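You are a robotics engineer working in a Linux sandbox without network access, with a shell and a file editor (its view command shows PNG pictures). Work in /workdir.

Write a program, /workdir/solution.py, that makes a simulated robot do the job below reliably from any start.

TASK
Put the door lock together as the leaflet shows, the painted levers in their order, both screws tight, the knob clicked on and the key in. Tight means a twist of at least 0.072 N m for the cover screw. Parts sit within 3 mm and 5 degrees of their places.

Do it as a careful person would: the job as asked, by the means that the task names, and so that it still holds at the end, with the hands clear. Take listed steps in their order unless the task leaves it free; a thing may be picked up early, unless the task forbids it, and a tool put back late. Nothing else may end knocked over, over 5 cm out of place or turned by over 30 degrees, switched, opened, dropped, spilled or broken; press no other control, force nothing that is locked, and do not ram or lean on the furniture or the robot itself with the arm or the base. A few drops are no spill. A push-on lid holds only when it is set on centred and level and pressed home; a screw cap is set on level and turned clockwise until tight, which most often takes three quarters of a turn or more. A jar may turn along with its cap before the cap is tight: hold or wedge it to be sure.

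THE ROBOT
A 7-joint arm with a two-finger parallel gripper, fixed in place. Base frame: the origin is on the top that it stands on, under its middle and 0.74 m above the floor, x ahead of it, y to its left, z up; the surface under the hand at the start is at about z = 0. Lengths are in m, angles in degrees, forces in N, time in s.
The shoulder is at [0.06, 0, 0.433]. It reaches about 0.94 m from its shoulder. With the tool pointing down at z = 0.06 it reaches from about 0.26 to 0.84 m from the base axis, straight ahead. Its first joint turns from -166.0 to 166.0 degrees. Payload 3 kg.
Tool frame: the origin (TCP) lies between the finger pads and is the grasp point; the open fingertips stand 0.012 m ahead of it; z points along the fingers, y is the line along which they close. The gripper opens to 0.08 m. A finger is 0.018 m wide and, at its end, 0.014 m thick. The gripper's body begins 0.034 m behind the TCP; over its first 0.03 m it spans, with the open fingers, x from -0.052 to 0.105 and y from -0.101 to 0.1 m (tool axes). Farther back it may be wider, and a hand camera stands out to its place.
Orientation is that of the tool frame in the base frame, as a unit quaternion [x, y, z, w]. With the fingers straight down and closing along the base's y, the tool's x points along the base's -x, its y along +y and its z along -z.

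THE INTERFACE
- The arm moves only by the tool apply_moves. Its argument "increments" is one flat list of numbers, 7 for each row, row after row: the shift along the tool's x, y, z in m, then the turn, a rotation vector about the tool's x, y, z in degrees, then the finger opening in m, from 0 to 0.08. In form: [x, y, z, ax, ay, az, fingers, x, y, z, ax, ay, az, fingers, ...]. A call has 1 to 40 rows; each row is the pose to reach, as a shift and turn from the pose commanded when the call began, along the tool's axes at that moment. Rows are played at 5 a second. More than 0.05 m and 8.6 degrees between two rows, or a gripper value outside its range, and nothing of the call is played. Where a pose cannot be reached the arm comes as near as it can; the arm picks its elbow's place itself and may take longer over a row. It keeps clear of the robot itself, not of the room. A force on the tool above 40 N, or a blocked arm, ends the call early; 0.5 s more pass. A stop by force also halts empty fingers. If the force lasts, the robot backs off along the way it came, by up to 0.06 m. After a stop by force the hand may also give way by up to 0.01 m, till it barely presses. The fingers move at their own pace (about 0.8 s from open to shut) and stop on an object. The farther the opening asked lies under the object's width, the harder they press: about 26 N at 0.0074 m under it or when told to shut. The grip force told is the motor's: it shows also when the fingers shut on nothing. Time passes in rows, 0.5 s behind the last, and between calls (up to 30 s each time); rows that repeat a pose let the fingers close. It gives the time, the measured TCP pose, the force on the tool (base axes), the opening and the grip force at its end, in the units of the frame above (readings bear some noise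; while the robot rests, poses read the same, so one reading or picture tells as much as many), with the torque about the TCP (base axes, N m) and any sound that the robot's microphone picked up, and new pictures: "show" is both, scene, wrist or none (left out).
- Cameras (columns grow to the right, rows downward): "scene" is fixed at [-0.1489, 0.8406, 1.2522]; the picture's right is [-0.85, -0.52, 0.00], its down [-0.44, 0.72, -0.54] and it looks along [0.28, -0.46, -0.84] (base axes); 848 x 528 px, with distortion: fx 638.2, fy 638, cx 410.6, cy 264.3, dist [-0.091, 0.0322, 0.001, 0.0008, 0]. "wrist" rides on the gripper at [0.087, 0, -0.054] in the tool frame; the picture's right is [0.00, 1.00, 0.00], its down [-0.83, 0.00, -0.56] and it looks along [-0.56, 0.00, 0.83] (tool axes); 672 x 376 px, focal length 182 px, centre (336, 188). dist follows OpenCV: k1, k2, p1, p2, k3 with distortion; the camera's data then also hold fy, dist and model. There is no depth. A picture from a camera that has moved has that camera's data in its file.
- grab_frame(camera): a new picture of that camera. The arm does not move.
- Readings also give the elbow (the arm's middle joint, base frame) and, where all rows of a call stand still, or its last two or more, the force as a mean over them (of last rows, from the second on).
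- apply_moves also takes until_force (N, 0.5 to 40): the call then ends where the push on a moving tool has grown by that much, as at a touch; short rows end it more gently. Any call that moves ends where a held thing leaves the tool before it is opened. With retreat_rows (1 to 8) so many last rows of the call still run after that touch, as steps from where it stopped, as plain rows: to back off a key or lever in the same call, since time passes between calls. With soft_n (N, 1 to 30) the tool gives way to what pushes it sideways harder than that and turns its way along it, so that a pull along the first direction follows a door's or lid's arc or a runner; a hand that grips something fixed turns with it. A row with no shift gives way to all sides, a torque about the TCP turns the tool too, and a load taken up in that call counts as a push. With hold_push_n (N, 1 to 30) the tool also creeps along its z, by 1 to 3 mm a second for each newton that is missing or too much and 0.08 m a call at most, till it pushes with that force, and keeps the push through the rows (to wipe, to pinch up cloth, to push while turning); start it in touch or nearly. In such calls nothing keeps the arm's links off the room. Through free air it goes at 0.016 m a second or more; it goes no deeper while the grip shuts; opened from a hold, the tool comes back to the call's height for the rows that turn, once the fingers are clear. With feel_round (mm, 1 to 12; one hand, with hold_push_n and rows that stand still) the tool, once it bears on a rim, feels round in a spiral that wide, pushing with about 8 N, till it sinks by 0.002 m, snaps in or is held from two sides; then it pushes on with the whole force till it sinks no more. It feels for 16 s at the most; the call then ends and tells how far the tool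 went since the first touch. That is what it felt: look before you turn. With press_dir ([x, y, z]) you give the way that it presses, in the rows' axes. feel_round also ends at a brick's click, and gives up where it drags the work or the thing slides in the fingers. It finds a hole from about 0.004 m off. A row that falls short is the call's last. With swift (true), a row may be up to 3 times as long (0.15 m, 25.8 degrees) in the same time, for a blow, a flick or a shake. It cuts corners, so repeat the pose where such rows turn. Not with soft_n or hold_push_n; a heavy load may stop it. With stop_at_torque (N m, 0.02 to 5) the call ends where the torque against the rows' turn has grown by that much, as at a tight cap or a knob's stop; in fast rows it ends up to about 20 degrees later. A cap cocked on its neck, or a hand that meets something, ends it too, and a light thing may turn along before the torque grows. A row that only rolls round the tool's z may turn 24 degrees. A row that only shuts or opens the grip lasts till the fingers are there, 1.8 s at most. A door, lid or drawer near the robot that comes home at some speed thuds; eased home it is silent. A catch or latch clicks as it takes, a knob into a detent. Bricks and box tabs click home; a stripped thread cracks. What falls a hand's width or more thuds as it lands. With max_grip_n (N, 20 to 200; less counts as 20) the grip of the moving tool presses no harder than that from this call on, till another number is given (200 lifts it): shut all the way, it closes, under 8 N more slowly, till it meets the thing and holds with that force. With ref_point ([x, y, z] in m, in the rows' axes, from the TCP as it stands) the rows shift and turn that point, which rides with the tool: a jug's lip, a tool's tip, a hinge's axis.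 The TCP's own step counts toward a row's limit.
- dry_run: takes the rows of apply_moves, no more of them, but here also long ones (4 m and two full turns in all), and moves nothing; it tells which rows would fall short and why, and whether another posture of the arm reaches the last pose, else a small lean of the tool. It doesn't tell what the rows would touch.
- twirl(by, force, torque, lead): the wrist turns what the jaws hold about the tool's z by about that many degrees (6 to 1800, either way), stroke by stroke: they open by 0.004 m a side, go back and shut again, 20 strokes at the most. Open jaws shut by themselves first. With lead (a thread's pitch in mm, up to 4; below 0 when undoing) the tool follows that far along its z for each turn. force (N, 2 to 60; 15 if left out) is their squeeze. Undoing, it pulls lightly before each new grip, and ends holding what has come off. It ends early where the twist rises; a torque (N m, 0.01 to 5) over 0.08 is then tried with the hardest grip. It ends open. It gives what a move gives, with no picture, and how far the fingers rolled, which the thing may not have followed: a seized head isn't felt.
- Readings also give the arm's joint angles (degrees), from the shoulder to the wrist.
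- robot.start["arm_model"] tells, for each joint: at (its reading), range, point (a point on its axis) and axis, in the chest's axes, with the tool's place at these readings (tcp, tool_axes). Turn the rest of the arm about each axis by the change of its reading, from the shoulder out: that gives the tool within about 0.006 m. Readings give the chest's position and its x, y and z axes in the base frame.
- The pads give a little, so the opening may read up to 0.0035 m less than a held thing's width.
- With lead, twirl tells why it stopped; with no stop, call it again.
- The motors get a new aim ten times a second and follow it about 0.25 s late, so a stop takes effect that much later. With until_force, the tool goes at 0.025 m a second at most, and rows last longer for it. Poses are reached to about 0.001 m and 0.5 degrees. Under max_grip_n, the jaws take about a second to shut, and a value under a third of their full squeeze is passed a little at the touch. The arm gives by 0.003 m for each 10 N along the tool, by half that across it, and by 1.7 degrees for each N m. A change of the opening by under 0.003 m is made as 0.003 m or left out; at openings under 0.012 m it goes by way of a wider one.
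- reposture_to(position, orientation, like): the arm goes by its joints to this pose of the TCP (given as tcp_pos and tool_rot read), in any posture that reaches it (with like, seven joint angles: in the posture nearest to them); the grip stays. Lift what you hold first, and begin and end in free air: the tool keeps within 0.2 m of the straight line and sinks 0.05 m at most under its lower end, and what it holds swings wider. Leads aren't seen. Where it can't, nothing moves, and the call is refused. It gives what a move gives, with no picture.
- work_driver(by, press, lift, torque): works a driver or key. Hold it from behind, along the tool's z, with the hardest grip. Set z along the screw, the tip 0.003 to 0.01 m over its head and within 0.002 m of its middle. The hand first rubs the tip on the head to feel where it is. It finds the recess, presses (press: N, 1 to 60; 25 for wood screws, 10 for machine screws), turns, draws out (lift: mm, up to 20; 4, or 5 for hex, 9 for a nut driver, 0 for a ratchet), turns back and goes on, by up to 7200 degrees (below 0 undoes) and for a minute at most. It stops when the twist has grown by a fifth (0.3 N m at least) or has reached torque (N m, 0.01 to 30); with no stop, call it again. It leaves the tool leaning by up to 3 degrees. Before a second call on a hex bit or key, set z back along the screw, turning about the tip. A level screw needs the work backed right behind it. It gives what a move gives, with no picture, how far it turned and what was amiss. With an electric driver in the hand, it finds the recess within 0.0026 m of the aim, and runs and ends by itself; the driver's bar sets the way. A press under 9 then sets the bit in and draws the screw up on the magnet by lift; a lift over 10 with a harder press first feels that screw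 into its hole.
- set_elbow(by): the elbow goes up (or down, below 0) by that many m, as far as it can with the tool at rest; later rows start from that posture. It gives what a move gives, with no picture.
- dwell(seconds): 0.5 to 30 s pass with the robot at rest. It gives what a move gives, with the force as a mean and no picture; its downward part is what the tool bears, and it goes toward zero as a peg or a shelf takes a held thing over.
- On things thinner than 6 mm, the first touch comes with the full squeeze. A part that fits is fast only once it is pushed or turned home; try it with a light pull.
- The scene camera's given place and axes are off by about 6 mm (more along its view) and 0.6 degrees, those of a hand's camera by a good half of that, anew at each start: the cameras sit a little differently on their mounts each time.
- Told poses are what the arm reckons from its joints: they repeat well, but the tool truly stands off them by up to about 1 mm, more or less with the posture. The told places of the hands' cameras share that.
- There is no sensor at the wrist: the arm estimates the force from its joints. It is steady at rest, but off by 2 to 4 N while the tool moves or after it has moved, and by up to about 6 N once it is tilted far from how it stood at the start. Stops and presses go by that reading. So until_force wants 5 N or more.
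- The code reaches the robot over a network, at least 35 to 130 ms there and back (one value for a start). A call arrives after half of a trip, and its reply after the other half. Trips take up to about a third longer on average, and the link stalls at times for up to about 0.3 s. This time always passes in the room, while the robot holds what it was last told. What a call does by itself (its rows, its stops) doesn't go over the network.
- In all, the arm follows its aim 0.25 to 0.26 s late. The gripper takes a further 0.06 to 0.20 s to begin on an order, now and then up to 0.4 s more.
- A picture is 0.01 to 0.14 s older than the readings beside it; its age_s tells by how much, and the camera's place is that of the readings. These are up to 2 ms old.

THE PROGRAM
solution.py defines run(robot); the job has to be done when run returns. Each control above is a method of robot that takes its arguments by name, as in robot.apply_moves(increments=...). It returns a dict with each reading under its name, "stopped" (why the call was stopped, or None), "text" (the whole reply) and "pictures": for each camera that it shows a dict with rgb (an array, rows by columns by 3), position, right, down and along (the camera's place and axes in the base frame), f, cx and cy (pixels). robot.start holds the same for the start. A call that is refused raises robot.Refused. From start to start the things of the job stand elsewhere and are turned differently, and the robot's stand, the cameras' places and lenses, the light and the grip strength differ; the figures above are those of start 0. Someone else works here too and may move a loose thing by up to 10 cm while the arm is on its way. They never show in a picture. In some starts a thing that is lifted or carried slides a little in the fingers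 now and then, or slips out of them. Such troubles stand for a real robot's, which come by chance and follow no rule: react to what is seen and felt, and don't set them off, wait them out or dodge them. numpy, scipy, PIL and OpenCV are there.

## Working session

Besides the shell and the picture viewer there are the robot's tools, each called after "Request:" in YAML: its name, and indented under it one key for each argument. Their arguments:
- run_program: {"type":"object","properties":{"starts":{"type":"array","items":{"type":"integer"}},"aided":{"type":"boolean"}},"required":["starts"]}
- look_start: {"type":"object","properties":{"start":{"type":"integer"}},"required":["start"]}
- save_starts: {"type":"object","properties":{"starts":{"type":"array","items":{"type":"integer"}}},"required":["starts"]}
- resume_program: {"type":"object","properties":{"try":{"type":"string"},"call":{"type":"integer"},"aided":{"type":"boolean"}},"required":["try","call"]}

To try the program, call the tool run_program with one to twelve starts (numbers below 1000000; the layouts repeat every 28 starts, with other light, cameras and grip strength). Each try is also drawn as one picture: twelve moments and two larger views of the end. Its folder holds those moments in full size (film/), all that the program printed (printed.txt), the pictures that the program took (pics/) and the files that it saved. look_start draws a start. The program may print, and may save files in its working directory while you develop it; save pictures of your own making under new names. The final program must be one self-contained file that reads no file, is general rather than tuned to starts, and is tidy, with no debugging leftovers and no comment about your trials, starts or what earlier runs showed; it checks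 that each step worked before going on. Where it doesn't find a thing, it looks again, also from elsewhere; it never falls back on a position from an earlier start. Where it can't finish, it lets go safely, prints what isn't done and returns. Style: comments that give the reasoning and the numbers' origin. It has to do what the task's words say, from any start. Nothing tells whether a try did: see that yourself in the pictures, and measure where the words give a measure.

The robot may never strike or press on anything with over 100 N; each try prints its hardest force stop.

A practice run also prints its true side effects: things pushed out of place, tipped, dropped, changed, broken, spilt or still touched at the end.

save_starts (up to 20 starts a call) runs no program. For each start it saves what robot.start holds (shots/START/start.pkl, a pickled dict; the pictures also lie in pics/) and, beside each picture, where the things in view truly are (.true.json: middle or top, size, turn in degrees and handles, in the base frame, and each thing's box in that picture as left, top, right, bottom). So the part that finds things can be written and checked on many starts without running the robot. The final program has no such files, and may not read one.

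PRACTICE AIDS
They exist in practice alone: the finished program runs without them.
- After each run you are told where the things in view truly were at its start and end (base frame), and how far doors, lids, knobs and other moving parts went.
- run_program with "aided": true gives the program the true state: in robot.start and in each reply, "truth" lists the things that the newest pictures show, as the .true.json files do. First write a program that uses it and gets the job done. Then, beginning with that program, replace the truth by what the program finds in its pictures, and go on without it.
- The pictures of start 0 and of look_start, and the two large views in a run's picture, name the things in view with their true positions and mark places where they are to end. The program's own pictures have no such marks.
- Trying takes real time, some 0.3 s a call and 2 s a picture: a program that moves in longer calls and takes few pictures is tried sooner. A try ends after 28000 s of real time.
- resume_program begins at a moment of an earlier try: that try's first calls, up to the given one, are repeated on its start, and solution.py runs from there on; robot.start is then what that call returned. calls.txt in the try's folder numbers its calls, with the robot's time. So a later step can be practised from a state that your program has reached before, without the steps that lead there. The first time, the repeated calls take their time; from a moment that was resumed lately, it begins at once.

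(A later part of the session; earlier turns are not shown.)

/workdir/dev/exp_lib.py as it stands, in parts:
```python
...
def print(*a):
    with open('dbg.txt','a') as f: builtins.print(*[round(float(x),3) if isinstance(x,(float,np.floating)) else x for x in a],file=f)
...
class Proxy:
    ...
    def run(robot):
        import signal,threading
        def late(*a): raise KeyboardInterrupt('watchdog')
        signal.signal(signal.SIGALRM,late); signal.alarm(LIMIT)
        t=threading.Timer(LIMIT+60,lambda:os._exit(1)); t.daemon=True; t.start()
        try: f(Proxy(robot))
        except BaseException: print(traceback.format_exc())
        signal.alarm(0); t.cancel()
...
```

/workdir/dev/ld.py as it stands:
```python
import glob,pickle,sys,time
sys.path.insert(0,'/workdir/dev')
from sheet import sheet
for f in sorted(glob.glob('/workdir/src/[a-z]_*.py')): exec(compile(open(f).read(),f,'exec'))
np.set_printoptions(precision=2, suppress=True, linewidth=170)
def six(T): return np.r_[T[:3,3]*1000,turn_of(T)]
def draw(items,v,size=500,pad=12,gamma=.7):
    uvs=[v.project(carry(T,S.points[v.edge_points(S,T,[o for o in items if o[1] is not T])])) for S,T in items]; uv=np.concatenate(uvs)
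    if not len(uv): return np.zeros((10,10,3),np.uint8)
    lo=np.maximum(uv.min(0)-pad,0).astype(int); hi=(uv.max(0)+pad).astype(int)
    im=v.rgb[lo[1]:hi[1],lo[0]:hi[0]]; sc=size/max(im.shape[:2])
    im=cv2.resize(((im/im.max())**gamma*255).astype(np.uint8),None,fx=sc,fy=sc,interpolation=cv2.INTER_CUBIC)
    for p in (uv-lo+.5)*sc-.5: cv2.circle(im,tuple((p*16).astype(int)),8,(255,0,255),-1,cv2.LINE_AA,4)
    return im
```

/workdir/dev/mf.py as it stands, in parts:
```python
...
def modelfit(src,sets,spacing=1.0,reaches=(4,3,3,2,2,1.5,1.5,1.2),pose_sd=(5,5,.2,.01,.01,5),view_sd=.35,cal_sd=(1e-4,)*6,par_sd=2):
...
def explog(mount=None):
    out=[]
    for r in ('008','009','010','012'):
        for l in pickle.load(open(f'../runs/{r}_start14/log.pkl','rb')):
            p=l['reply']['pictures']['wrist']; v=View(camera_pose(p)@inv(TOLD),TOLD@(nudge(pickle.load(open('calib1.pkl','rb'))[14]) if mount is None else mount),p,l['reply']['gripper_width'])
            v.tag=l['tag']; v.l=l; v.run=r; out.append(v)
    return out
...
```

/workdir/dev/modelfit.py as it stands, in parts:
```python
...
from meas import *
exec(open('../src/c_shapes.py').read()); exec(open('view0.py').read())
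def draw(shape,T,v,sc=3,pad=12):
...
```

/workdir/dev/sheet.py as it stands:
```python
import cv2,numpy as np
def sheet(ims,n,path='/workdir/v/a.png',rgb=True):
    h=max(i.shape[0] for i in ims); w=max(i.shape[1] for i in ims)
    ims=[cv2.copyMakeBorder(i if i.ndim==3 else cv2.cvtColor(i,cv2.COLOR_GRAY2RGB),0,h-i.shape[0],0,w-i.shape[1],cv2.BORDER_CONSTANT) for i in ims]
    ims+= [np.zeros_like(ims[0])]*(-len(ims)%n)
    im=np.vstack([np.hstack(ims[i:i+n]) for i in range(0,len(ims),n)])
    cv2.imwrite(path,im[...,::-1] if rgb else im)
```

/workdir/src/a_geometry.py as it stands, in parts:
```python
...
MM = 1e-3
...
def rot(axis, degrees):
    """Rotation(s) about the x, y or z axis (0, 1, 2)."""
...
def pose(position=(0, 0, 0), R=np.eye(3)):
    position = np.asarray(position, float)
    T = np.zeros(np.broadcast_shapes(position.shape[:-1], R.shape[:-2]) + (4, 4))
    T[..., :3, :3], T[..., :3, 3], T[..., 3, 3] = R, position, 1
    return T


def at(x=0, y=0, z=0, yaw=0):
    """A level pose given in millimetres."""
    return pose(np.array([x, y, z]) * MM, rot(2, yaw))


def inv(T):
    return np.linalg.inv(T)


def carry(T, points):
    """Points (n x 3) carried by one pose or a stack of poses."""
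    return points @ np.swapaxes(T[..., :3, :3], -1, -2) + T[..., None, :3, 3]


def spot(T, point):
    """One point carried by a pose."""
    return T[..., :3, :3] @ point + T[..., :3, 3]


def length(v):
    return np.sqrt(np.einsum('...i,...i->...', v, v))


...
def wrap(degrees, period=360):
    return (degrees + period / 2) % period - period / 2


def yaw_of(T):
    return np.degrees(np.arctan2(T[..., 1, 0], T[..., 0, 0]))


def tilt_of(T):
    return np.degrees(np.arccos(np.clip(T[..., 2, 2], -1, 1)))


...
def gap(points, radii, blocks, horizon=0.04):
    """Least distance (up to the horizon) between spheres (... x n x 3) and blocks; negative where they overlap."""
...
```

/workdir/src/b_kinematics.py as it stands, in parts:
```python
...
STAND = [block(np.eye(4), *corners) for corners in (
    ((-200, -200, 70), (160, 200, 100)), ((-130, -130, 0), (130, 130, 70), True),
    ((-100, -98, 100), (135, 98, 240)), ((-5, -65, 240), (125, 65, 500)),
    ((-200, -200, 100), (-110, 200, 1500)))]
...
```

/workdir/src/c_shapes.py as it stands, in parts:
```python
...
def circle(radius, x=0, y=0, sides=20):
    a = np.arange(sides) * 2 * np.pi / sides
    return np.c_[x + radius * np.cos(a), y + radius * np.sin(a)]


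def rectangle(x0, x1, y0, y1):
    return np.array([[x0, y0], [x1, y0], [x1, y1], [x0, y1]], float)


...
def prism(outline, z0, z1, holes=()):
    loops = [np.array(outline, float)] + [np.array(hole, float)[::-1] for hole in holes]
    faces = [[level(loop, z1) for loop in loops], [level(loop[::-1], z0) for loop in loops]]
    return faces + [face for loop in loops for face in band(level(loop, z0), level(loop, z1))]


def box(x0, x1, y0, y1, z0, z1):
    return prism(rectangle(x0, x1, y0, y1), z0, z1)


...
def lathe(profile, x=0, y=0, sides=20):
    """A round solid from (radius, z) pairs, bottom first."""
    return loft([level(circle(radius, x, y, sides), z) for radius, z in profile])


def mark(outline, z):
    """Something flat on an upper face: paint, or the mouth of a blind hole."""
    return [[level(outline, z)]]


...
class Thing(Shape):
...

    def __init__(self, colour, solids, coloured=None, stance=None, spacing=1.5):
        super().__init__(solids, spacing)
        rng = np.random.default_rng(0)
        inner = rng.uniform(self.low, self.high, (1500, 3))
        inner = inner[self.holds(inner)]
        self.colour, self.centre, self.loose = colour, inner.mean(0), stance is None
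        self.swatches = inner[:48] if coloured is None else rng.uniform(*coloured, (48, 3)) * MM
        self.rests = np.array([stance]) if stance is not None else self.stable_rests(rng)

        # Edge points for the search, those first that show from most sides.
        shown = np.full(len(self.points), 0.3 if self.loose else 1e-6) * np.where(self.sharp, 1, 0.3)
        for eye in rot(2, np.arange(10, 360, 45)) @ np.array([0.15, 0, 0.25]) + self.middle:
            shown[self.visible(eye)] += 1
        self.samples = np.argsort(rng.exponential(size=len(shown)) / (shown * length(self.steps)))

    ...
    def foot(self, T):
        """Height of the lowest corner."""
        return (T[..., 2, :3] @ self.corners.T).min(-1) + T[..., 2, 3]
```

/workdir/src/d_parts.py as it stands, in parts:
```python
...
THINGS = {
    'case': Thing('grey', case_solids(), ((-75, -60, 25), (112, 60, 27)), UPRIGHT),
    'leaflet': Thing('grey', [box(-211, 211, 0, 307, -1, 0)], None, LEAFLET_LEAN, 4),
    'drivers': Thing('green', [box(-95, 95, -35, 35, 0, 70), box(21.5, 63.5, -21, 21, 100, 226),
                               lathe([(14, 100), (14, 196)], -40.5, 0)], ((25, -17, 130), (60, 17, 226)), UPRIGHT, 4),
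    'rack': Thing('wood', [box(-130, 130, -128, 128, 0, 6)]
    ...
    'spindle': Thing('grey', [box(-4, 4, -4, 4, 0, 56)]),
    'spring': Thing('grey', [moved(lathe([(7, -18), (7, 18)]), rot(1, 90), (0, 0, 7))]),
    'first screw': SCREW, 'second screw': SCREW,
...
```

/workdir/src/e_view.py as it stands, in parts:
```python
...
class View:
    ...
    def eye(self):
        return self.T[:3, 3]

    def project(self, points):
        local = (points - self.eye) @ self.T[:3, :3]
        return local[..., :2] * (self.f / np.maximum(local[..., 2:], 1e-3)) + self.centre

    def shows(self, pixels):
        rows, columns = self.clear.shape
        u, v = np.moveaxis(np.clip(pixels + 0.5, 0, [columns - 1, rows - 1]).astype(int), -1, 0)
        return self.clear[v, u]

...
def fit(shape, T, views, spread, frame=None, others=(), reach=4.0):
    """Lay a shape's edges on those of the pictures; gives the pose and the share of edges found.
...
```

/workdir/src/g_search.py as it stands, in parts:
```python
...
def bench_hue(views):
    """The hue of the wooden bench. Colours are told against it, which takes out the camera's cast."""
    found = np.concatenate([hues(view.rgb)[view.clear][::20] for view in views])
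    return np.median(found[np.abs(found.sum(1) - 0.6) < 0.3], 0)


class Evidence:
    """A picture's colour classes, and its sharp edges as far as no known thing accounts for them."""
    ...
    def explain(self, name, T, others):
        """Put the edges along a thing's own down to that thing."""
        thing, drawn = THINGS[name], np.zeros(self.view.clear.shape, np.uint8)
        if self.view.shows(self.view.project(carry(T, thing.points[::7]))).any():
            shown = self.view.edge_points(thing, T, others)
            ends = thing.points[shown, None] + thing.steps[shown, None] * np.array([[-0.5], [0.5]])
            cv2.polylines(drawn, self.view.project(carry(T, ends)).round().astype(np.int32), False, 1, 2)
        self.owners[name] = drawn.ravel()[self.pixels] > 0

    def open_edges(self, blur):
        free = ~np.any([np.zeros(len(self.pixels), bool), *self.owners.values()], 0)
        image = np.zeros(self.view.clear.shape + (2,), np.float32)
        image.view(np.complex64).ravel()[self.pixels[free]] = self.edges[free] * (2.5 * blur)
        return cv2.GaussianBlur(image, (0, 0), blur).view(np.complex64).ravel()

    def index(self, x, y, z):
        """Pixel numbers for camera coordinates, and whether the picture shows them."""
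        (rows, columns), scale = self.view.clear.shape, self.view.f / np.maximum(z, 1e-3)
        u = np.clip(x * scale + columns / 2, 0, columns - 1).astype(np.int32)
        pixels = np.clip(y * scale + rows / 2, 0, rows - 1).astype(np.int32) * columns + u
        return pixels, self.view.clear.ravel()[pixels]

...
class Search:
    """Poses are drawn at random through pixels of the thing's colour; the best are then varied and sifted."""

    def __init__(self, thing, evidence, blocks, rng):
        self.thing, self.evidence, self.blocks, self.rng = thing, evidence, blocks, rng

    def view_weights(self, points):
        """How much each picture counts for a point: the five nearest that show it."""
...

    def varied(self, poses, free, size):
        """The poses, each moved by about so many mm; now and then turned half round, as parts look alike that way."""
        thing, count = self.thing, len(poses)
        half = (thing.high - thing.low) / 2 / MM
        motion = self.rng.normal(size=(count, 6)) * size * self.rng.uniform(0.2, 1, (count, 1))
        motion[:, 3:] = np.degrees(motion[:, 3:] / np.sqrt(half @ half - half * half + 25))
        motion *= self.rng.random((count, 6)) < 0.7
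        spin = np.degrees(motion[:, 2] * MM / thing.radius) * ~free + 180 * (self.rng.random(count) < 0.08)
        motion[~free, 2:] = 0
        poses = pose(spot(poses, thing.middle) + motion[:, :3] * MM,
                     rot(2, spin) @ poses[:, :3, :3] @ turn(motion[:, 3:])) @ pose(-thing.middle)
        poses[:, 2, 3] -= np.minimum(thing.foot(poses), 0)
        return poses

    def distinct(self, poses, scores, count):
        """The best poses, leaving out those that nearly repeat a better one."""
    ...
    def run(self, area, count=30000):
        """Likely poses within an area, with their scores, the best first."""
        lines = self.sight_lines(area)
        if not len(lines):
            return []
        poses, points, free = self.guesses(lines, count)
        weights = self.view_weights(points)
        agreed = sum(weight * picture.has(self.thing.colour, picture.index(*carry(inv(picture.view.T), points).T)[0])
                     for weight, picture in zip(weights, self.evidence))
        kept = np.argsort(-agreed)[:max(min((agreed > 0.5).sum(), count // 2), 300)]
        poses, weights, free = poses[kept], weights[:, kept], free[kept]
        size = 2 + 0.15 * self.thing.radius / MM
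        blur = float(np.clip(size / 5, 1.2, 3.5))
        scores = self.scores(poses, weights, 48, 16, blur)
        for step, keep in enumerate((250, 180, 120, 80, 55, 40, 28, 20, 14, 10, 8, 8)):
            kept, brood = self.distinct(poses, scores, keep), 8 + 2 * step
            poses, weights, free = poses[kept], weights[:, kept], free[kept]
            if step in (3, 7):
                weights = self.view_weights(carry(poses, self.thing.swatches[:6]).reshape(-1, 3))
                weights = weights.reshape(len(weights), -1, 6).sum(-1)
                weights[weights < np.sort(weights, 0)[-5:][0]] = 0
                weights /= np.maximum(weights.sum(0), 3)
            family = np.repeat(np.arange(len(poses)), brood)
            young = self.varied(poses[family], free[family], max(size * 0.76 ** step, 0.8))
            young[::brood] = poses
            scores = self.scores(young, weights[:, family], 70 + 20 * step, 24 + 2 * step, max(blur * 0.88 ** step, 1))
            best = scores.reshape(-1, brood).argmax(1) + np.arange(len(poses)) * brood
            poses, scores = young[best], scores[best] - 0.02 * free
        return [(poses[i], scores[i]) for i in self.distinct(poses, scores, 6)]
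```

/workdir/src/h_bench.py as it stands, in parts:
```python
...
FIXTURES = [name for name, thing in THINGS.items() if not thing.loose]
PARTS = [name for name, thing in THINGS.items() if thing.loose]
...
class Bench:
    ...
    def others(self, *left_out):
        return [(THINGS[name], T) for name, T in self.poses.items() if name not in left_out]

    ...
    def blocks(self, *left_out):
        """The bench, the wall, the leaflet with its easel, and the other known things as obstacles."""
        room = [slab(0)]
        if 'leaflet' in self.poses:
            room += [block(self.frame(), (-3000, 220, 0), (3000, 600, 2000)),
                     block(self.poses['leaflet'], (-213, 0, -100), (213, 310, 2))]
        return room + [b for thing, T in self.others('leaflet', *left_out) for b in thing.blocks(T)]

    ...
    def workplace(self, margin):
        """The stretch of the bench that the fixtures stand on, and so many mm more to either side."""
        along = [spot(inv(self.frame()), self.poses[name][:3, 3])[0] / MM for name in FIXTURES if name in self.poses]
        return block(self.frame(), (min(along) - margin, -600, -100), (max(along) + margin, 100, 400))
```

```bash
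cd /workdir; cat >> dev/exp_lib.py <<'E'
TN={'follower':'follower','deadbolt':'deadbolt','snib':'snib','spring':'latch spring','latch bolt':'latch bolt','cover':'lock cover','keep':'bolt keep','key':'door key','spindle':'square spindle','rose':'knob rose','knob':'oval door knob','first screw':'cover screw','second screw':'cover screw'}
for c in ('red','blue','yellow','green','orange'): TN[c+' lever']=c+'-painted lock lever'
def versus(n,T,truth):
    t=truth.get(TN.get(n))
    if t is None: return np.zeros(5)
    per={'spindle':90,'knob':180,'spring':180,'rose':1e-3}.get(n,1e-3 if 'screw' in n else 360)
    return np.r_[(spot(T,THINGS[n].middle)-t['centre'])*1000,wrap(yaw_of(T)-t.get('yaw',0),per),0 if n=='spring' else tilt_of(T)-t.get('tilt',0)]
E
cat > dev/sv.py <<'E'
from ld import *
_p=print; exec(open('/workdir/dev/exp_lib.py').read()); print=_p
class FakeArm:
    def __init__(s,m): s.mount=m; s.rng=np.random.default_rng(0)
def load(s):
    L=pickle.load(open(sorted(glob.glob(f'/workdir/runs/01[57]_start{s}/log.pkl'))[-1],'rb'))
    b=Bench(FakeArm(L['mount'])); b.poses=dict(L['poses'])
    V={k:[View(l['tool'],L['mount'],l['picture'],l['opening']) for l in L[k]] for k in ('ring','case','survey')}
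    b.wood=bench_hue(V['ring']); return b,V,L['truth']
STARTS=(3,4,5,7,8,9,18,20,21)
E
cat > dev/t.py <<'E'
from sv import *
for s in map(int,sys.argv[1:]):
    b,V,truth=load(s); V=V['survey']+V['case']; t=time.time()
    for n in FIXTURES[1:]:
        T,f=fit(THINGS[n],b.poses[n],V,[4,4,1,.3 if n!='leaflet' else 2,.3,3],others=b.others(n),reach=4); b.poses[n]=T
    Ev=[Evidence(v,b.wood) for v in V]
    for n in FIXTURES:
        for e in Ev: e.explain(n,b.poses[n],b.others(n))
    o=[]
    for n in PARTS:
        S=Search(THINGS[n],Ev,b.blocks()+STAND,b.rng); R=S.run(b.workplace(300))
        T=R[0][0]; w=S.view_weights(spot(T,THINGS[n].middle)[None])[:,0]
        T,f=fit(THINGS[n],T,[v for v,x in zip(V,w) if x],[2,2,2,5,5,5],others=b.others(),reach=2.5)
        d=versus(n,T,truth); bad=abs(d[:3]).max()>3 or abs(d[3:]).max()>8
        o.append('%s %.2f/%.2f'%(n[:6],R[0][1],f)+(' !%s'%d.round().astype(int) if bad and 'screw' not in n else '')+(' %s'%np.r_[T[:3,3]*1000,tilt_of(T)].round().astype(int) if 'screw' in n else ''))
        b.poses[n]=T
        for e in Ev: e.explain(n,T,b.others(n))
    print(s,'%.0fs'%(time.time()-t),' '.join('; '.join(o).split()))
    pickle.dump(b.poses,open(f'/tmp/poses{s}.pkl','wb'))
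E
cd dev; export OMP_NUM_THREADS=1 OPENBLAS_NUM_THREADS=1; python3 t.py 3 4 5 7 > /tmp/o1 & python3 t.py 8 9 18 20 21 > /tmp/o2; wait; cat /tmp/o1 /tmp/o2
```

```text
3 24s cover 1.09/0.79; keep 1.08/0.75; red le 0.88/0.72; blue l 0.74/0.66 ![-2 1 2 0 8]; green 0.87/0.68; orange 0.93/0.71; yellow 0.86/0.70; latch 0.97/0.72; deadbo 1.11/0.75; knob 0.89/0.55; rose 0.99/0.65; snib 0.90/0.74; follow 0.91/0.68; key 0.86/0.44 ![259 287 2 178 11]; spindl 0.91/0.00 ![259 172 12 -43 20]; spring 0.77/0.32 ![ 226 -250 47 18 0]; first 0.91/0.44 [523 -72 33 61]; second 0.86/0.35 [539 -45 51 78]
4 22s cover 1.07/0.69; keep 1.16/0.77; red le 0.80/0.66; blue l 0.79/0.69; green 0.84/0.67; orange 0.92/0.71; yellow 0.85/0.65; latch 0.79/0.31 ![ 412 -231 11 -139 57]; deadbo 0.93/0.59 ![ 1 1 -1 -1 -10]; knob 0.90/0.43 ![ 0 1 25 1 177]; rose 1.13/0.73; snib 0.92/0.71; follow 1.01/0.74; key 0.88/0.37 ![134 315 17 -2 15]; spindl 0.97/0.40 ![150 127 13 -23 15]; spring 0.87/0.62 ![ 147 -265 32 -76 0]; first 0.84/0.70 [325 144 0 1]; second 0.85/0.39 [545 205 54 83]
5 21s cover 1.23/0.84; keep 1.18/0.82; red le 0.93/0.83; blue l 0.46/0.72; green 0.92/0.83; orange 0.91/0.83; yellow 0.86/0.69; latch 0.76/0.41 ![ -46 -484 10 -98 152]; deadbo 0.97/0.82; knob 0.99/0.64; rose 1.14/0.85; snib 0.89/0.81; follow 1.00/0.81; key 0.80/0.42 ![ 276 76 -4 -159 14]; spindl 1.02/0.62 ![308 96 14 -29 27]; spring 0.87/0.53 ![78 13 11 59 0]; first 0.94/0.75 [ 184 -280 1 1]; second 0.87/0.37 [ 338 -429 61 95]
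7 26s cover 1.14/0.83; keep 1.20/0.82; red le 0.95/0.81; blue l 0.79/0.61; green 0.68/0.72; orange 0.69/0.63; yellow 0.93/0.77; latch 1.01/0.84; deadbo 0.80/0.74; knob 0.97/0.64; rose 1.06/0.80; snib 0.77/0.79; follow 0.89/0.75; key 0.83/0.45 ![ 21 287 14 -174 13]; spindl 1.00/0.65 ![ 12 289 -13 -6 90]; spring 0.87/0.49 ![143 -60 18 30 0]; first 0.96/0.67 [435 -69 1 2]; second 0.88/0.36 [357 385 18 60]
8 27s cover 1.14/0.81; keep 1.21/0.83; red le 0.54/0.33 ![ 2 -1 0 19 53]; blue l 0.83/0.69; green 0.77/0.70; orange 0.89/0.70; yellow 0.93/0.72; latch 0.98/0.74; deadbo 0.75/0.40 ![ 0 -3 -18 -1 159]; knob 1.01/0.57; rose 1.13/0.72; snib 0.85/0.76; follow 0.91/0.76; key 0.81/0.35 ![128 341 -6 170 1]; spindl 0.96/0.31 ![155 219 25 -25 1]; spring 0.81/0.35 ![ 451 -115 36 34 0]; first 0.87/0.69 [ 330 -460 2 10]; second 0.86/0.36 [ 524 -459 56 106]
9 22s cover 1.13/0.82; keep 1.19/0.84; red le 0.90/0.73; blue l 0.82/0.75; green 0.87/0.74; orange 0.97/0.78; yellow 0.93/0.73; latch 0.73/0.00 ![ 83 12 3 -55 49]; deadbo 1.00/0.81; knob 0.93/0.60; rose 1.16/0.74; snib 0.80/0.77; follow 0.96/0.75; key 0.83/0.37 ![ 93 415 -20 -105 82]; spindl 1.00/0.39 ![117 328 21 44 5]; spring 0.84/0.43 ![ 201 -202 26 25 0]; first 0.90/0.72 [ 374 -233 1 0]; second 0.78/0.30 [ 458 -172 31 64]
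18 22s cover 1.09/0.83; keep 1.05/0.48 ![ -1 -1 -1 0 179]; red le 0.56/0.64; blue l 0.83/0.74; green 0.87/0.68; orange 0.98/0.74; yellow 0.95/0.75; latch 0.77/0.41 ![197 24 10 30 100]; deadbo 0.75/0.51 ![ 4 -3 -6 -5 -4]; knob 0.98/0.61; rose 1.08/0.73; snib 0.87/0.72; follow 0.95/0.74; key 0.82/0.48 ![-310 219 12 -3 7]; spindl 1.10/0.00 ![-222 240 40 -6 7]; spring 0.83/0.49 ![185 155 37 7 0]; first 0.87/0.68 [412 436 0 2]; second 0.96/0.44 [591 530 52 79]
20 24s cover 1.10/0.78; keep 0.99/0.43 ![ -1 0 -1 0 179]; red le 0.77/0.59; blue l 0.68/0.60; green 0.82/0.72; orange 0.78/0.69; yellow 0.82/0.56; latch 0.72/0.00 ![ 333 -548 29 -71 70]; deadbo 0.90/0.73; knob 0.95/0.49 ![ 0 0 24 1 177]; rose 1.17/0.73; snib 0.88/0.75; follow 0.91/0.69; key 0.84/0.39 ![179 312 16 -3 6]; spindl 0.93/0.41 ![180 204 25 -11 7]; spring 0.86/0.53 ![ -17 -547 29 47 0]; first 0.91/0.40 [515 -79 36 98]; second 0.87/0.66 [434 151 1 1]
21 25s cover 1.17/0.80; keep 1.19/0.83; red le 0.91/0.79; blue l 0.80/0.74; green 0.89/0.79; orange 0.93/0.76; yellow 0.93/0.75; latch 0.71/0.36 ![-107 -466 35 109 90]; deadbo 0.91/0.80; knob 0.94/0.46 ![ 0 -1 25 1 177]; rose 1.13/0.77; snib 0.88/0.77; follow 0.90/0.75; key 0.80/0.00 ![207 -16 -3 10 84]; spindl 1.06/0.00 ![284 66 14 -27 27]; spring 0.94/0.55 ![ 201 -404 49 -69 0]; first 0.91/0.76 [ -19 -321 1 1]; second 0.81/0.39 [606 -71 23 97]
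```

```bash
cd /workdir; python3 - <<'E'
p='src/g_search.py'; s=open(p).read()
s=s.replace('''            cv2.polylines(drawn, self.view.project(carry(T, ends)).round().astype(np.int32), False, 1, 2)
''','''            cv2.polylines(drawn, self.view.project(carry(T, ends)).round().astype(np.int32), False, 1, 2)
        if name == 'leaflet':
            # Its drawings look like the parts, so the whole sheet is blanked.
            rim = carry(T, thing.points)
            rim = rim[carry(inv(self.view.T), rim)[:, 2] > 0.02]
            if len(rim):
                cv2.fillConvexPoly(drawn, cv2.convexHull(self.view.project(rim).astype(np.int32)), 1)
''')
s=s.replace('''    def __init__(self, thing, evidence, blocks, rng):
        self.thing, self.evidence, self.blocks, self.rng = thing, evidence, blocks, rng
''','''    def __init__(self, bench, name, evidence):
        self.thing, self.evidence, self.rng = THINGS[name], evidence, bench.rng
        self.others, self.blocks = bench.others(name), bench.blocks(name) + STAND
        # Key and spindle stand in holes of the pin block, which its outline leaves out.
        self.solids = bench.blocks(name, 'pin block') + STAND
''')
s=s.replace('''    def varied(self''','''    def oddness(self, poses):
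        """A deduction for poses that sink into something, float, or are not the right way up."""
        thing = self.thing
        if not thing.loose:
            return np.zeros(len(poses))
        sunk = gap(carry(poses, thing.swatches[:12])[..., None, :], 0, self.solids, 0.0) < -1.5 * MM
        floating = gap(carry(poses, thing.points[thing.samples[:120]]), 0, self.blocks, 15 * MM)
        floating = np.minimum(floating, thing.foot(poses))
        return (0.5 * sunk.mean(1) + 0.02 * np.maximum(floating / MM - 2.5, 0)
                + 0.05 * np.minimum(tilt_of(poses) / 60, 1) * (thing.spins != 0))

    def varied(self''')
s=s.replace('''        spin = np.degrees(motion[:, 2] * MM / thing.radius) * ~free + 180 * (self.rng.random(count) < 0.08)
        motion[~free, 2:] = 0
''','''        spin = np.degrees(motion[:, 2] * MM / thing.radius) * ~free + 180 * (self.rng.random(count) < 0.06)
        motion[~free, 2:] = 0
        flipped = thing.loose & (self.rng.random(count) < 0.1)
        motion[flipped, 3:] = 180 * np.eye(3)[self.rng.integers(3, size=flipped.sum())]
''').replace('''        poses[:, 2, 3] -= np.minimum(thing.foot(poses), 0)
''','''        foot = thing.foot(poses)
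        poses[:, 2, 3] -= np.where(free, np.minimum(foot, 0), foot)
''')
s=s.replace('''        scores = self.scores(poses, weights, 48, 16, blur)
''','''        scores = self.scores(poses, weights, 48, 16, blur)
        kept = np.argsort(-scores)[:1200]
        poses, weights, free = poses[kept], weights[:, kept], free[kept]
        scores = scores[kept] - 0.4 * self.oddness(poses)
''')
s=s.replace('''            poses, scores = young[best], scores[best] - 0.02 * free
        return [(poses[i], scores[i]) for i in self.distinct(poses, scores, 6)]
''','''            poses, scores = young[best], scores[best] - self.oddness(young[best]) * min(0.4 + 0.15 * step, 1)
        return [poses[i] for i in self.distinct(poses, scores, 4)]

    def judge(self, T):
        """Fit a pose finely; gives its merit (about 1 if it is right, under 0.7 if not) and the pose."""
        thing = self.thing
        weights = self.view_weights(carry(T, thing.swatches[:8])).sum(1)
        weights[weights < np.sort(weights)[-5:][0]] = 0
        views = [picture.view for picture, weight in zip(self.evidence, weights) if weight]
        spread = [3, 3, 3, 6, 6, 6] if thing.loose else [5, 5, 0.5, 0.1, 0.1, 3]
        T, found = fit(thing, T, views, spread, others=self.others, reach=3)
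        score = self.scores(T[None], weights[:, None] / max(weights.sum(), 1e-6), 300, 48, 1)[0]
        return 0.6 * (score + found) - self.oddness(T[None])[0], T
''')
open(p,'w').write(s)
p='src/c_shapes.py'; s=open(p).read()
s=s.replace("stance=None, spacing=1.5):\n        super().__init__(solids, spacing)","stance=None, spacing=1.5, spins=None):\n        super().__init__(solids, spacing)\n        self.spins = spins")
open(p,'w').write(s)
p='src/d_parts.py'; s=open(p).read()
s=s.replace("rot(1, 90), (0, 0, 7))]),","rot(1, 90), (0, 0, 7))], spins=0),")
open(p,'w').write(s)
p='dev/t.py'; s=open(p).read()
a=s.index("        S=Search"); b=s.index("        d=versus")
s=s[:a]+'''        S=Search(b,n,Ev); R=sorted(map(S.judge,S.run(b.workplace(300))),key=lambda r:-r[0]); T=R[0][1]
'''+s[b:].replace("%.2f/%.2f'%(n[:6],R[0][1],f)","%.2f'%(n[:6],R[0][0])")
open(p,'w').write(s)
E
cd dev; export OMP_NUM_THREADS=1 OPENBLAS_NUM_THREADS=1; python3 t.py 3 4 5 7 > /tmp/o1 & python3 t.py 8 9 18 20 21 > /tmp/o2; wait; cat /tmp/o1 /tmp/o2
```

```text
3 30s cover 1.11; keep 1.13; red le 0.97; blue l 0.86; green 0.95; orange 0.99; yellow 0.95; latch 1.01; deadbo 1.12; knob 0.87; rose 0.99; snib 0.98; follow 0.95; key 0.44 ![-383 650 -30 103 88]; spindl 0.62 ![-389 794 -28 15 90]; spring 0.54 ![-209 -483 -6 -13 0]; first 0.96 [ 399 -368 2 1]; second 0.62 [313 272 4 6]
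4 30s cover 1.05; keep 1.16; red le 0.92; blue l 0.91; green 0.92; orange 0.99; yellow 0.93; latch 0.48 ![ 181 -208 21 125 -93]; deadbo 1.00; knob 0.86; rose 1.11; snib 0.99; follow 1.00; key 0.54 ![-290 579 -29 -135 87]; spindl 0.67 ![-50 338 7 -19 90]; spring 0.60 ![-100 -339 11 24 0]; first 0.92 [325 144 1 1]; second 0.91 [418 -68 2 1]
5 27s cover 1.24; keep 1.20; red le 1.07; blue l 0.69; green 1.07; orange 1.05; yellow 0.94; latch 0.59 ![ 1 2 4 3 92]; deadbo 1.07; knob 0.97; rose 1.20; snib 1.02; follow 1.08; key 0.65 ![129 219 -9 10 94]; spindl 0.64 ![ 302 1007 -30 12 90]; spring 0.79; first 1.02 [ 184 -280 1 1]; second 0.95 [ 414 -204 1 1]
7 32s cover 1.18; keep 1.21; red le 1.07; blue l 0.82; green 0.87; orange 0.81; yellow 1.03; latch 1.14; deadbo 0.95; knob 0.97; rose 1.11; snib 0.94; follow 0.97; key 0.65 ![ -94 -537 -6 83 1]; spindl 0.57 ![-140 638 -27 -6 91]; spring 0.79; first 0.98 [435 -69 1 2]; second 0.96 [ 663 -311 1 1]
8 29s cover 1.18; keep 1.24; red le 0.62; blue l 0.93; green 0.93; orange 0.97; yellow 0.99; latch 1.03; deadbo 0.93; knob 0.94; rose 1.10; snib 0.97; follow 1.00; key 0.51 ![-57 258 -5 -9 96]; spindl 0.95 ![198 120 14 -9 94]; spring 0.77; first 0.94 [ 332 -461 2 1]; second 0.94 [ 291 -569 2 0]
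9 30s cover 1.18; keep 1.23; red le 0.99; blue l 0.95; green 0.99; orange 1.06; yellow 1.01; latch 0.95; deadbo 1.07; knob 0.93; rose 1.14; snib 0.94; follow 1.02; key 0.58 ![-92 255 -5 -13 77]; spindl 0.62 ![-218 29 -27 -14 91]; spring 0.79; first 1.00 [ 374 -233 2 1]; second 0.55 [ 163 -546 15 107]
18 30s cover 1.17; keep 1.08; red le 0.72; blue l 0.97; green 0.74 ![ 1 0 -3 0 8]; orange 1.03; yellow 1.03; latch 1.01; deadbo 0.82; knob 0.94; rose 1.10; snib 0.96; follow 1.02; key 0.78 ![-508 204 -29 -89 94]; spindl 0.67 ![-393 208 -32 9 89]; spring 0.61 ![ 277 -255 7 50 0]; first 0.93 [413 439 0 10]; second 0.88 [281 364 8 98]
20 33s cover 1.11; keep 1.10; red le 0.66; blue l 0.78; green 0.94; orange 0.92; yellow 0.77; latch 0.68 ![-1 -1 -4 2 -6]; deadbo 0.97; knob 0.93; rose 1.14; snib 0.97; follow 0.96; key 0.56 ![-50 392 -14 3 103]; spindl 0.67 ![-456 45 -29 2 90]; spring 0.65; first 0.94 [ 287 -191 1 0]; second 0.94 [433 151 2 3]
21 29s cover 1.16; keep 1.23; red le 1.04; blue l 0.95; green 1.01; orange 1.03; yellow 0.99; latch 0.65 ![ 2 1 2 1 34]; deadbo 1.10; knob 0.88; rose 1.14; snib 0.99; follow 0.97; key 0.49 ![108 198 -4 7 93]; spindl 0.59 ![-584 129 -30 6 91]; spring 0.72 ![ -63 -207 -1 23 0]; first 1.01 [ -18 -321 1 1]; second 0.99 [ 181 -182 4 2]
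```

```bash
cd /workdir/dev; cat > t2.py <<'E'
from sv import *
o=[]
for s,n in ((3,'key'),(5,'spindle'),(18,'key'),(3,'spring'),(4,'spring'),(21,'spring'),(4,'latch bolt'),(21,'latch bolt'),(5,'latch bolt')):
    b,V,truth=load(s); V=V['survey']+V['case']; t=truth[TN[n]]; c=np.array(t['centre'])
    V=sorted([v for v in V if v.shows(v.project(c))],key=lambda v:length(v.eye-c))
    for v in V[:1]:
        u=v.project(c); e=Evidence(v,b.wood)
        g=((e.colours&1)*120).reshape(376,672).astype(np.uint8); ed=(np.clip(abs(e.open_edges(.5)),0,1)*255).reshape(376,672).astype(np.uint8)
        for im in (v.rgb,np.dstack([ed,g,g])): o.append(cv2.resize(cv2.getRectSubPix(im,(86,86),tuple(u.round())),None,fx=3,fy=3,interpolation=cv2.INTER_CUBIC))
sheet(o,6)
E
python3 t2.py
```

```text
(no output)
```

View /workdir/v/a.png

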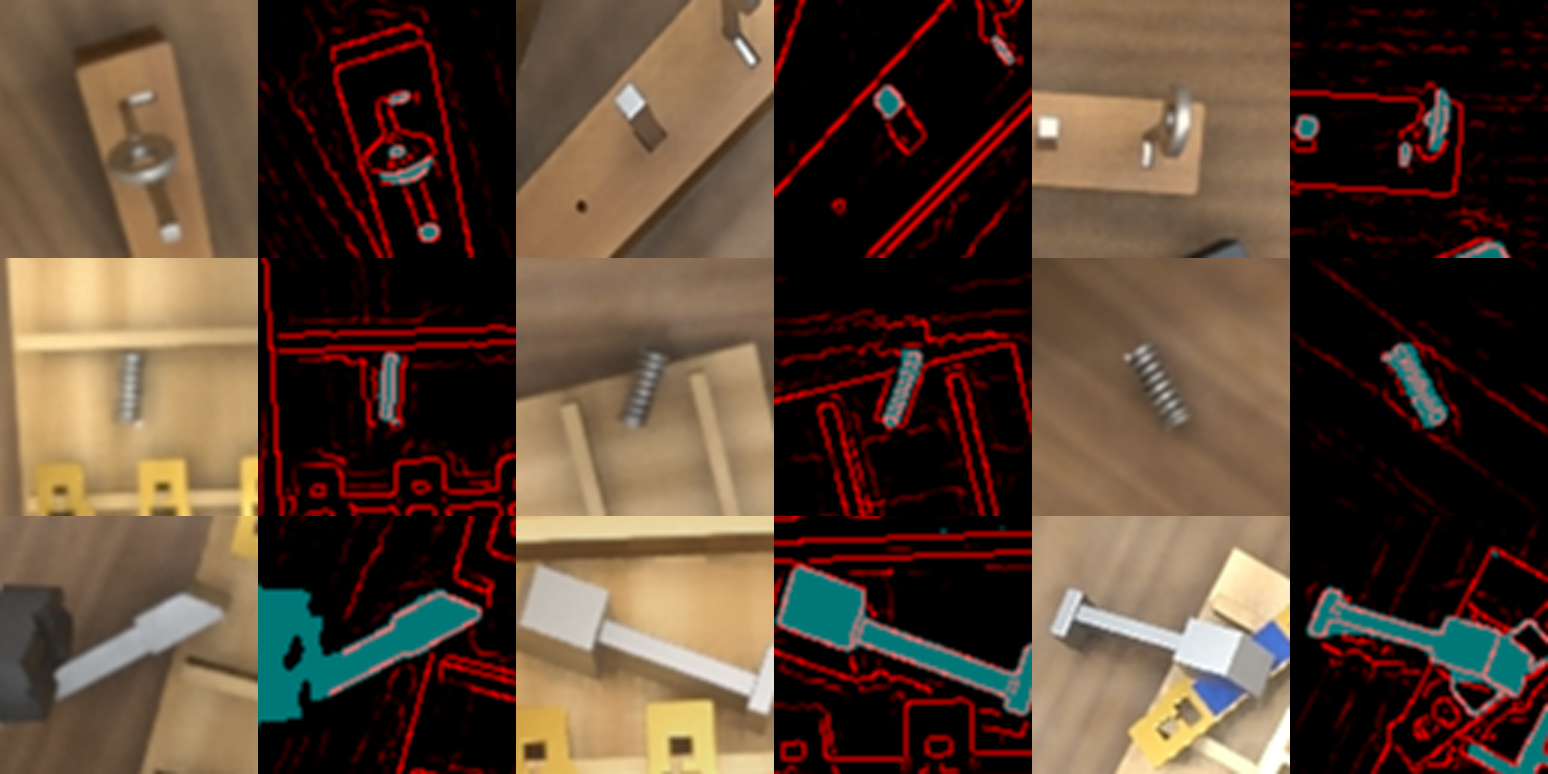

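```bash
cd /workdir/dev; cat > t2.py <<'E'
from ld import *
from mf import *
V=explog(pickle.load(open('mount14.pkl','rb')))
o=[]
for tag,n in (('spring top',0),('spring done2',0),('key top',0),('key hover','key'),('keep hover','keep'),('knob hover','knob'),('latch bolt hover','latch bolt'),('deadbolt hover','deadbolt')):
    v=[v for v in V if v.tag==tag][-1]
    if n: o.append(draw([(THINGS[n],v.l['part'])],v,390))
    else:
        t=[t for t in v.l['reply']['truth'] if tag.split()[0] in t['name']][0]; u=v.project(np.array(t['centre'])); k=78 if 'spring' in tag else 130
        o.append(cv2.resize(cv2.getRectSubPix(v.rgb,(k,k),tuple(u.round())),(390,390),interpolation=cv2.INTER_CUBIC))
sheet(o,4)
E
python3 t2.py
```

```text
(no output)
```

View /workdir/v/a.png

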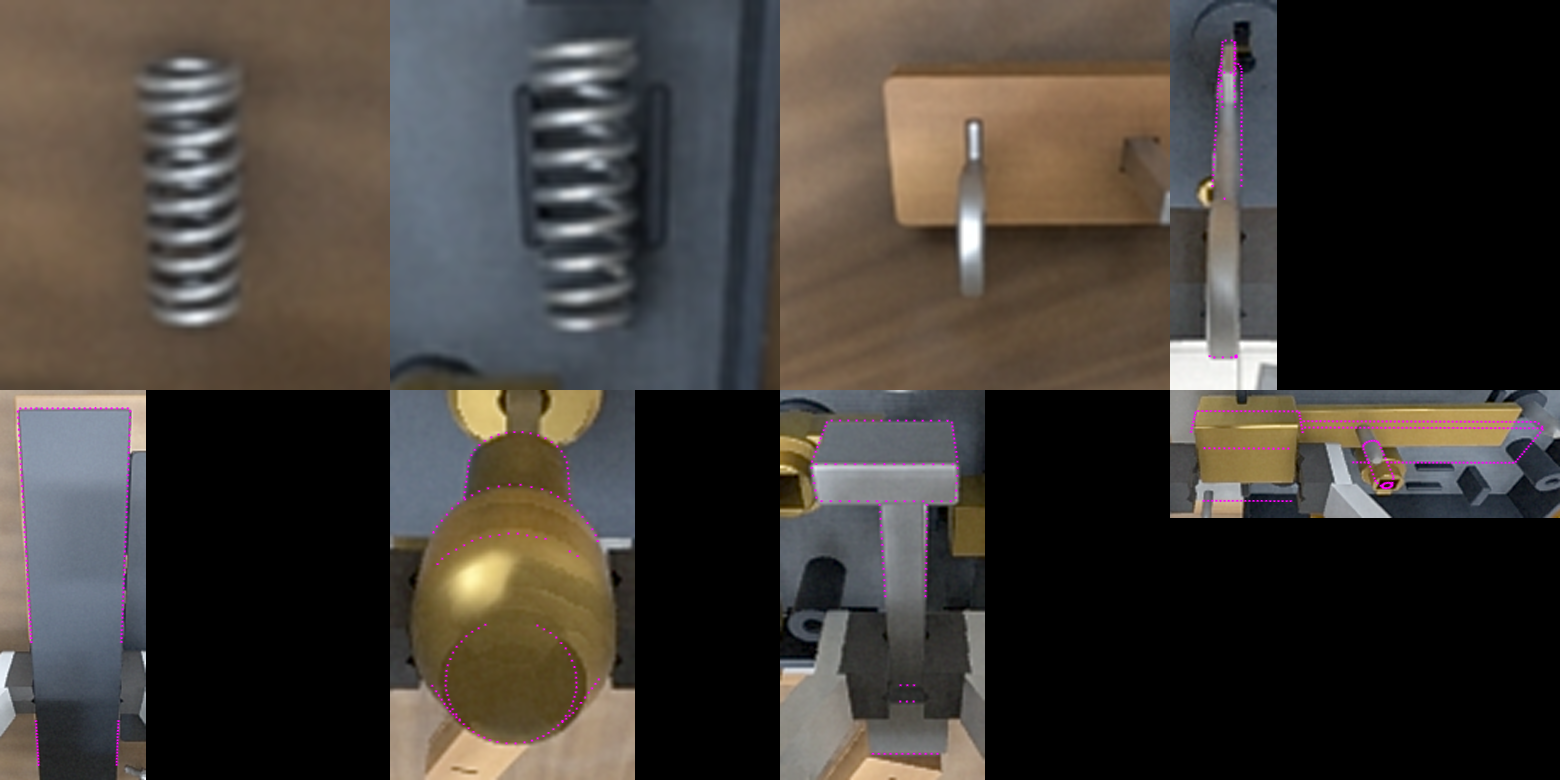

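```bash
cd /workdir/dev; cat > t2.py <<'E'
from sv import *
from mf import modelfit,explog
V=explog(pickle.load(open('mount14.pkl','rb')))
TOFF={'follower':at(0,-5),'key':at(0,.5)}
for c,b in (('red',13.3),('blue',15.5),('yellow',17),('green',14),('orange',16)): TOFF[c+' lever']=at(-41.3,(b-11.5)/2)
def vs(*tags): return [[v for v in V if v.tag==t][-1] for t in tags if any(v.tag==t for v in V)]
def tp(n,v):
    t=[t for t in v.l['reply']['truth'] if t['name']==TN[n]][0]; return pose([*t['centre'][:2],t['foot_top_z'][0]],rot(2,t.get('yaw',0)))@TOFF.get(n,np.eye(4))
def rest(n): W=vs(n+' far',n+' top',n+' near'); return [W,tp(n,W[-1])]
def done(n):
    W=vs(n+' done',n+' done2'); C=vs(n+' hover')[0].l['case']
    for v in W: v.others=[(THINGS['case'],C)]
    return [W,tp(n,W[-1])]
o=[]
def show(r,k=0,j=1): o.append(draw([(r[0],r[1][k][1])],r[1][k][0][j],520))
for c,b in (('red',13.3),('blue',15.5),('yellow',17),('green',14),('orange',16)):
    n=c+' lever'
    try: r=modelfit(f"[prism([(~a=-9.5,-~b=6),(-b,-~c=10),(~23.5,-c),(~35,-~e={b}),(~65,-e),(~74,-~f=11),(~g=92,-f),(g,~h=11.5),(10,h),(-b,c),(a,b)],0,2.4,[circle(~4),rectangle(~59.5,~67.5,~-7,~7),rectangle(~71.5,~80,~-4,~4)]),mark(rectangle(~8,~56,~-10,~10),2.4)]",[rest(n),done(n)]); show(r)
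    except Exception as e: print(n,e)
r=modelfit("[box(-62,~a=25.4,-~b=10,b,0,~c=3),box(a,~62,~-15,~15,0,~16),lathe([(~r=3,c),(r,~16.5),(~1.6,~19)],~-2.7,~0)]",[done('deadbolt')]); show(r)
sheet(o,3)
E
python3 t2.py
```

```text
[prism([(a=-9.8,-b=6.7),(-b,-c=9.8),(22.6?,-c),(35.3?,-e=13.3),(65.2?,-e),(74.3?,-f=11.8),(g=91.8,-f),(g,h=11.9),(10,h),(-b,c),(a,b)],0,2.4,[circle(4.1),rectangle(59.8,67.8,-7.2,7.2),rectangle(72.1,80.2,-4.3,4.3)]),mark(rectangle(8.0,56.0,-9.3,10.9),2.4)]
  found 0.86 view off [0.14 0.08 0.08] pose [ 0.51 -0.33  0.02 -0.    0.   -0.03] cal [ 0. -0.  0. -0.  0. -0.]
blue lever list index out of range
[prism([(a=-9.9,-b=7.1),(-b,-c=9.7),(22.2,-c),(34.9,-e=17.1),(64.8,-e),(74.5,-f=12.2),(g=91.5,-f),(g,h=11.6),(10,h),(-b,c),(a,b)],0,2.4,[circle(4.1),rectangle(59.5,67.8,-7.3,6.8),rectangle(71.5,80.1,-4.7,4.1)]),mark(rectangle(7.8,55.7,-9.5,11.6),2.4)]
  found 0.86 view off [0.04 0.12 0.1 ] pose [ 0.74  0.03  0.01 -0.   -0.    0.4 ] cal [ 0. -0.  0. -0.  0. -0.]
[prism([(a=-9.9,-b=6.8),(-b,-c=9.8),(22.7?,-c),(35.6?,-e=14.2),(65.6?,-e),(74.6?,-f=12.0),(g=91.8,-f),(g,h=11.9),(10,h),(-b,c),(a,b)],0,2.4,[circle(4.2),rectangle(59.9,67.0,-7.2,7.1),rectangle(72.0,80.0,-4.5,4.2)]),mark(rectangle(8.0,56.0,-9.3,10.9),2.4)]
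  found 0.85 view off [0.05 0.12 0.1 ] pose [ 0.71  0.38  0.03 -0.   -0.   -0.09] cal [-0. -0.  0.  0.  0. -0.]
orange lever list index out of range
[box(-62,a=26.9,-b=9.7,b,0,c=3.2),box(a,62.2,-14.4,14.6,0,15.7),lathe([(r=2.9,c),(r,15.5?),(1.6,18.8?)],-1.9,-0.0)]
  found 0.90 view off [0.07 0.01 0.03] pose [-0.12  0.89  0.    0.   -0.   -0.22] cal [-0. -0.  0.  0. -0.  0.]
```

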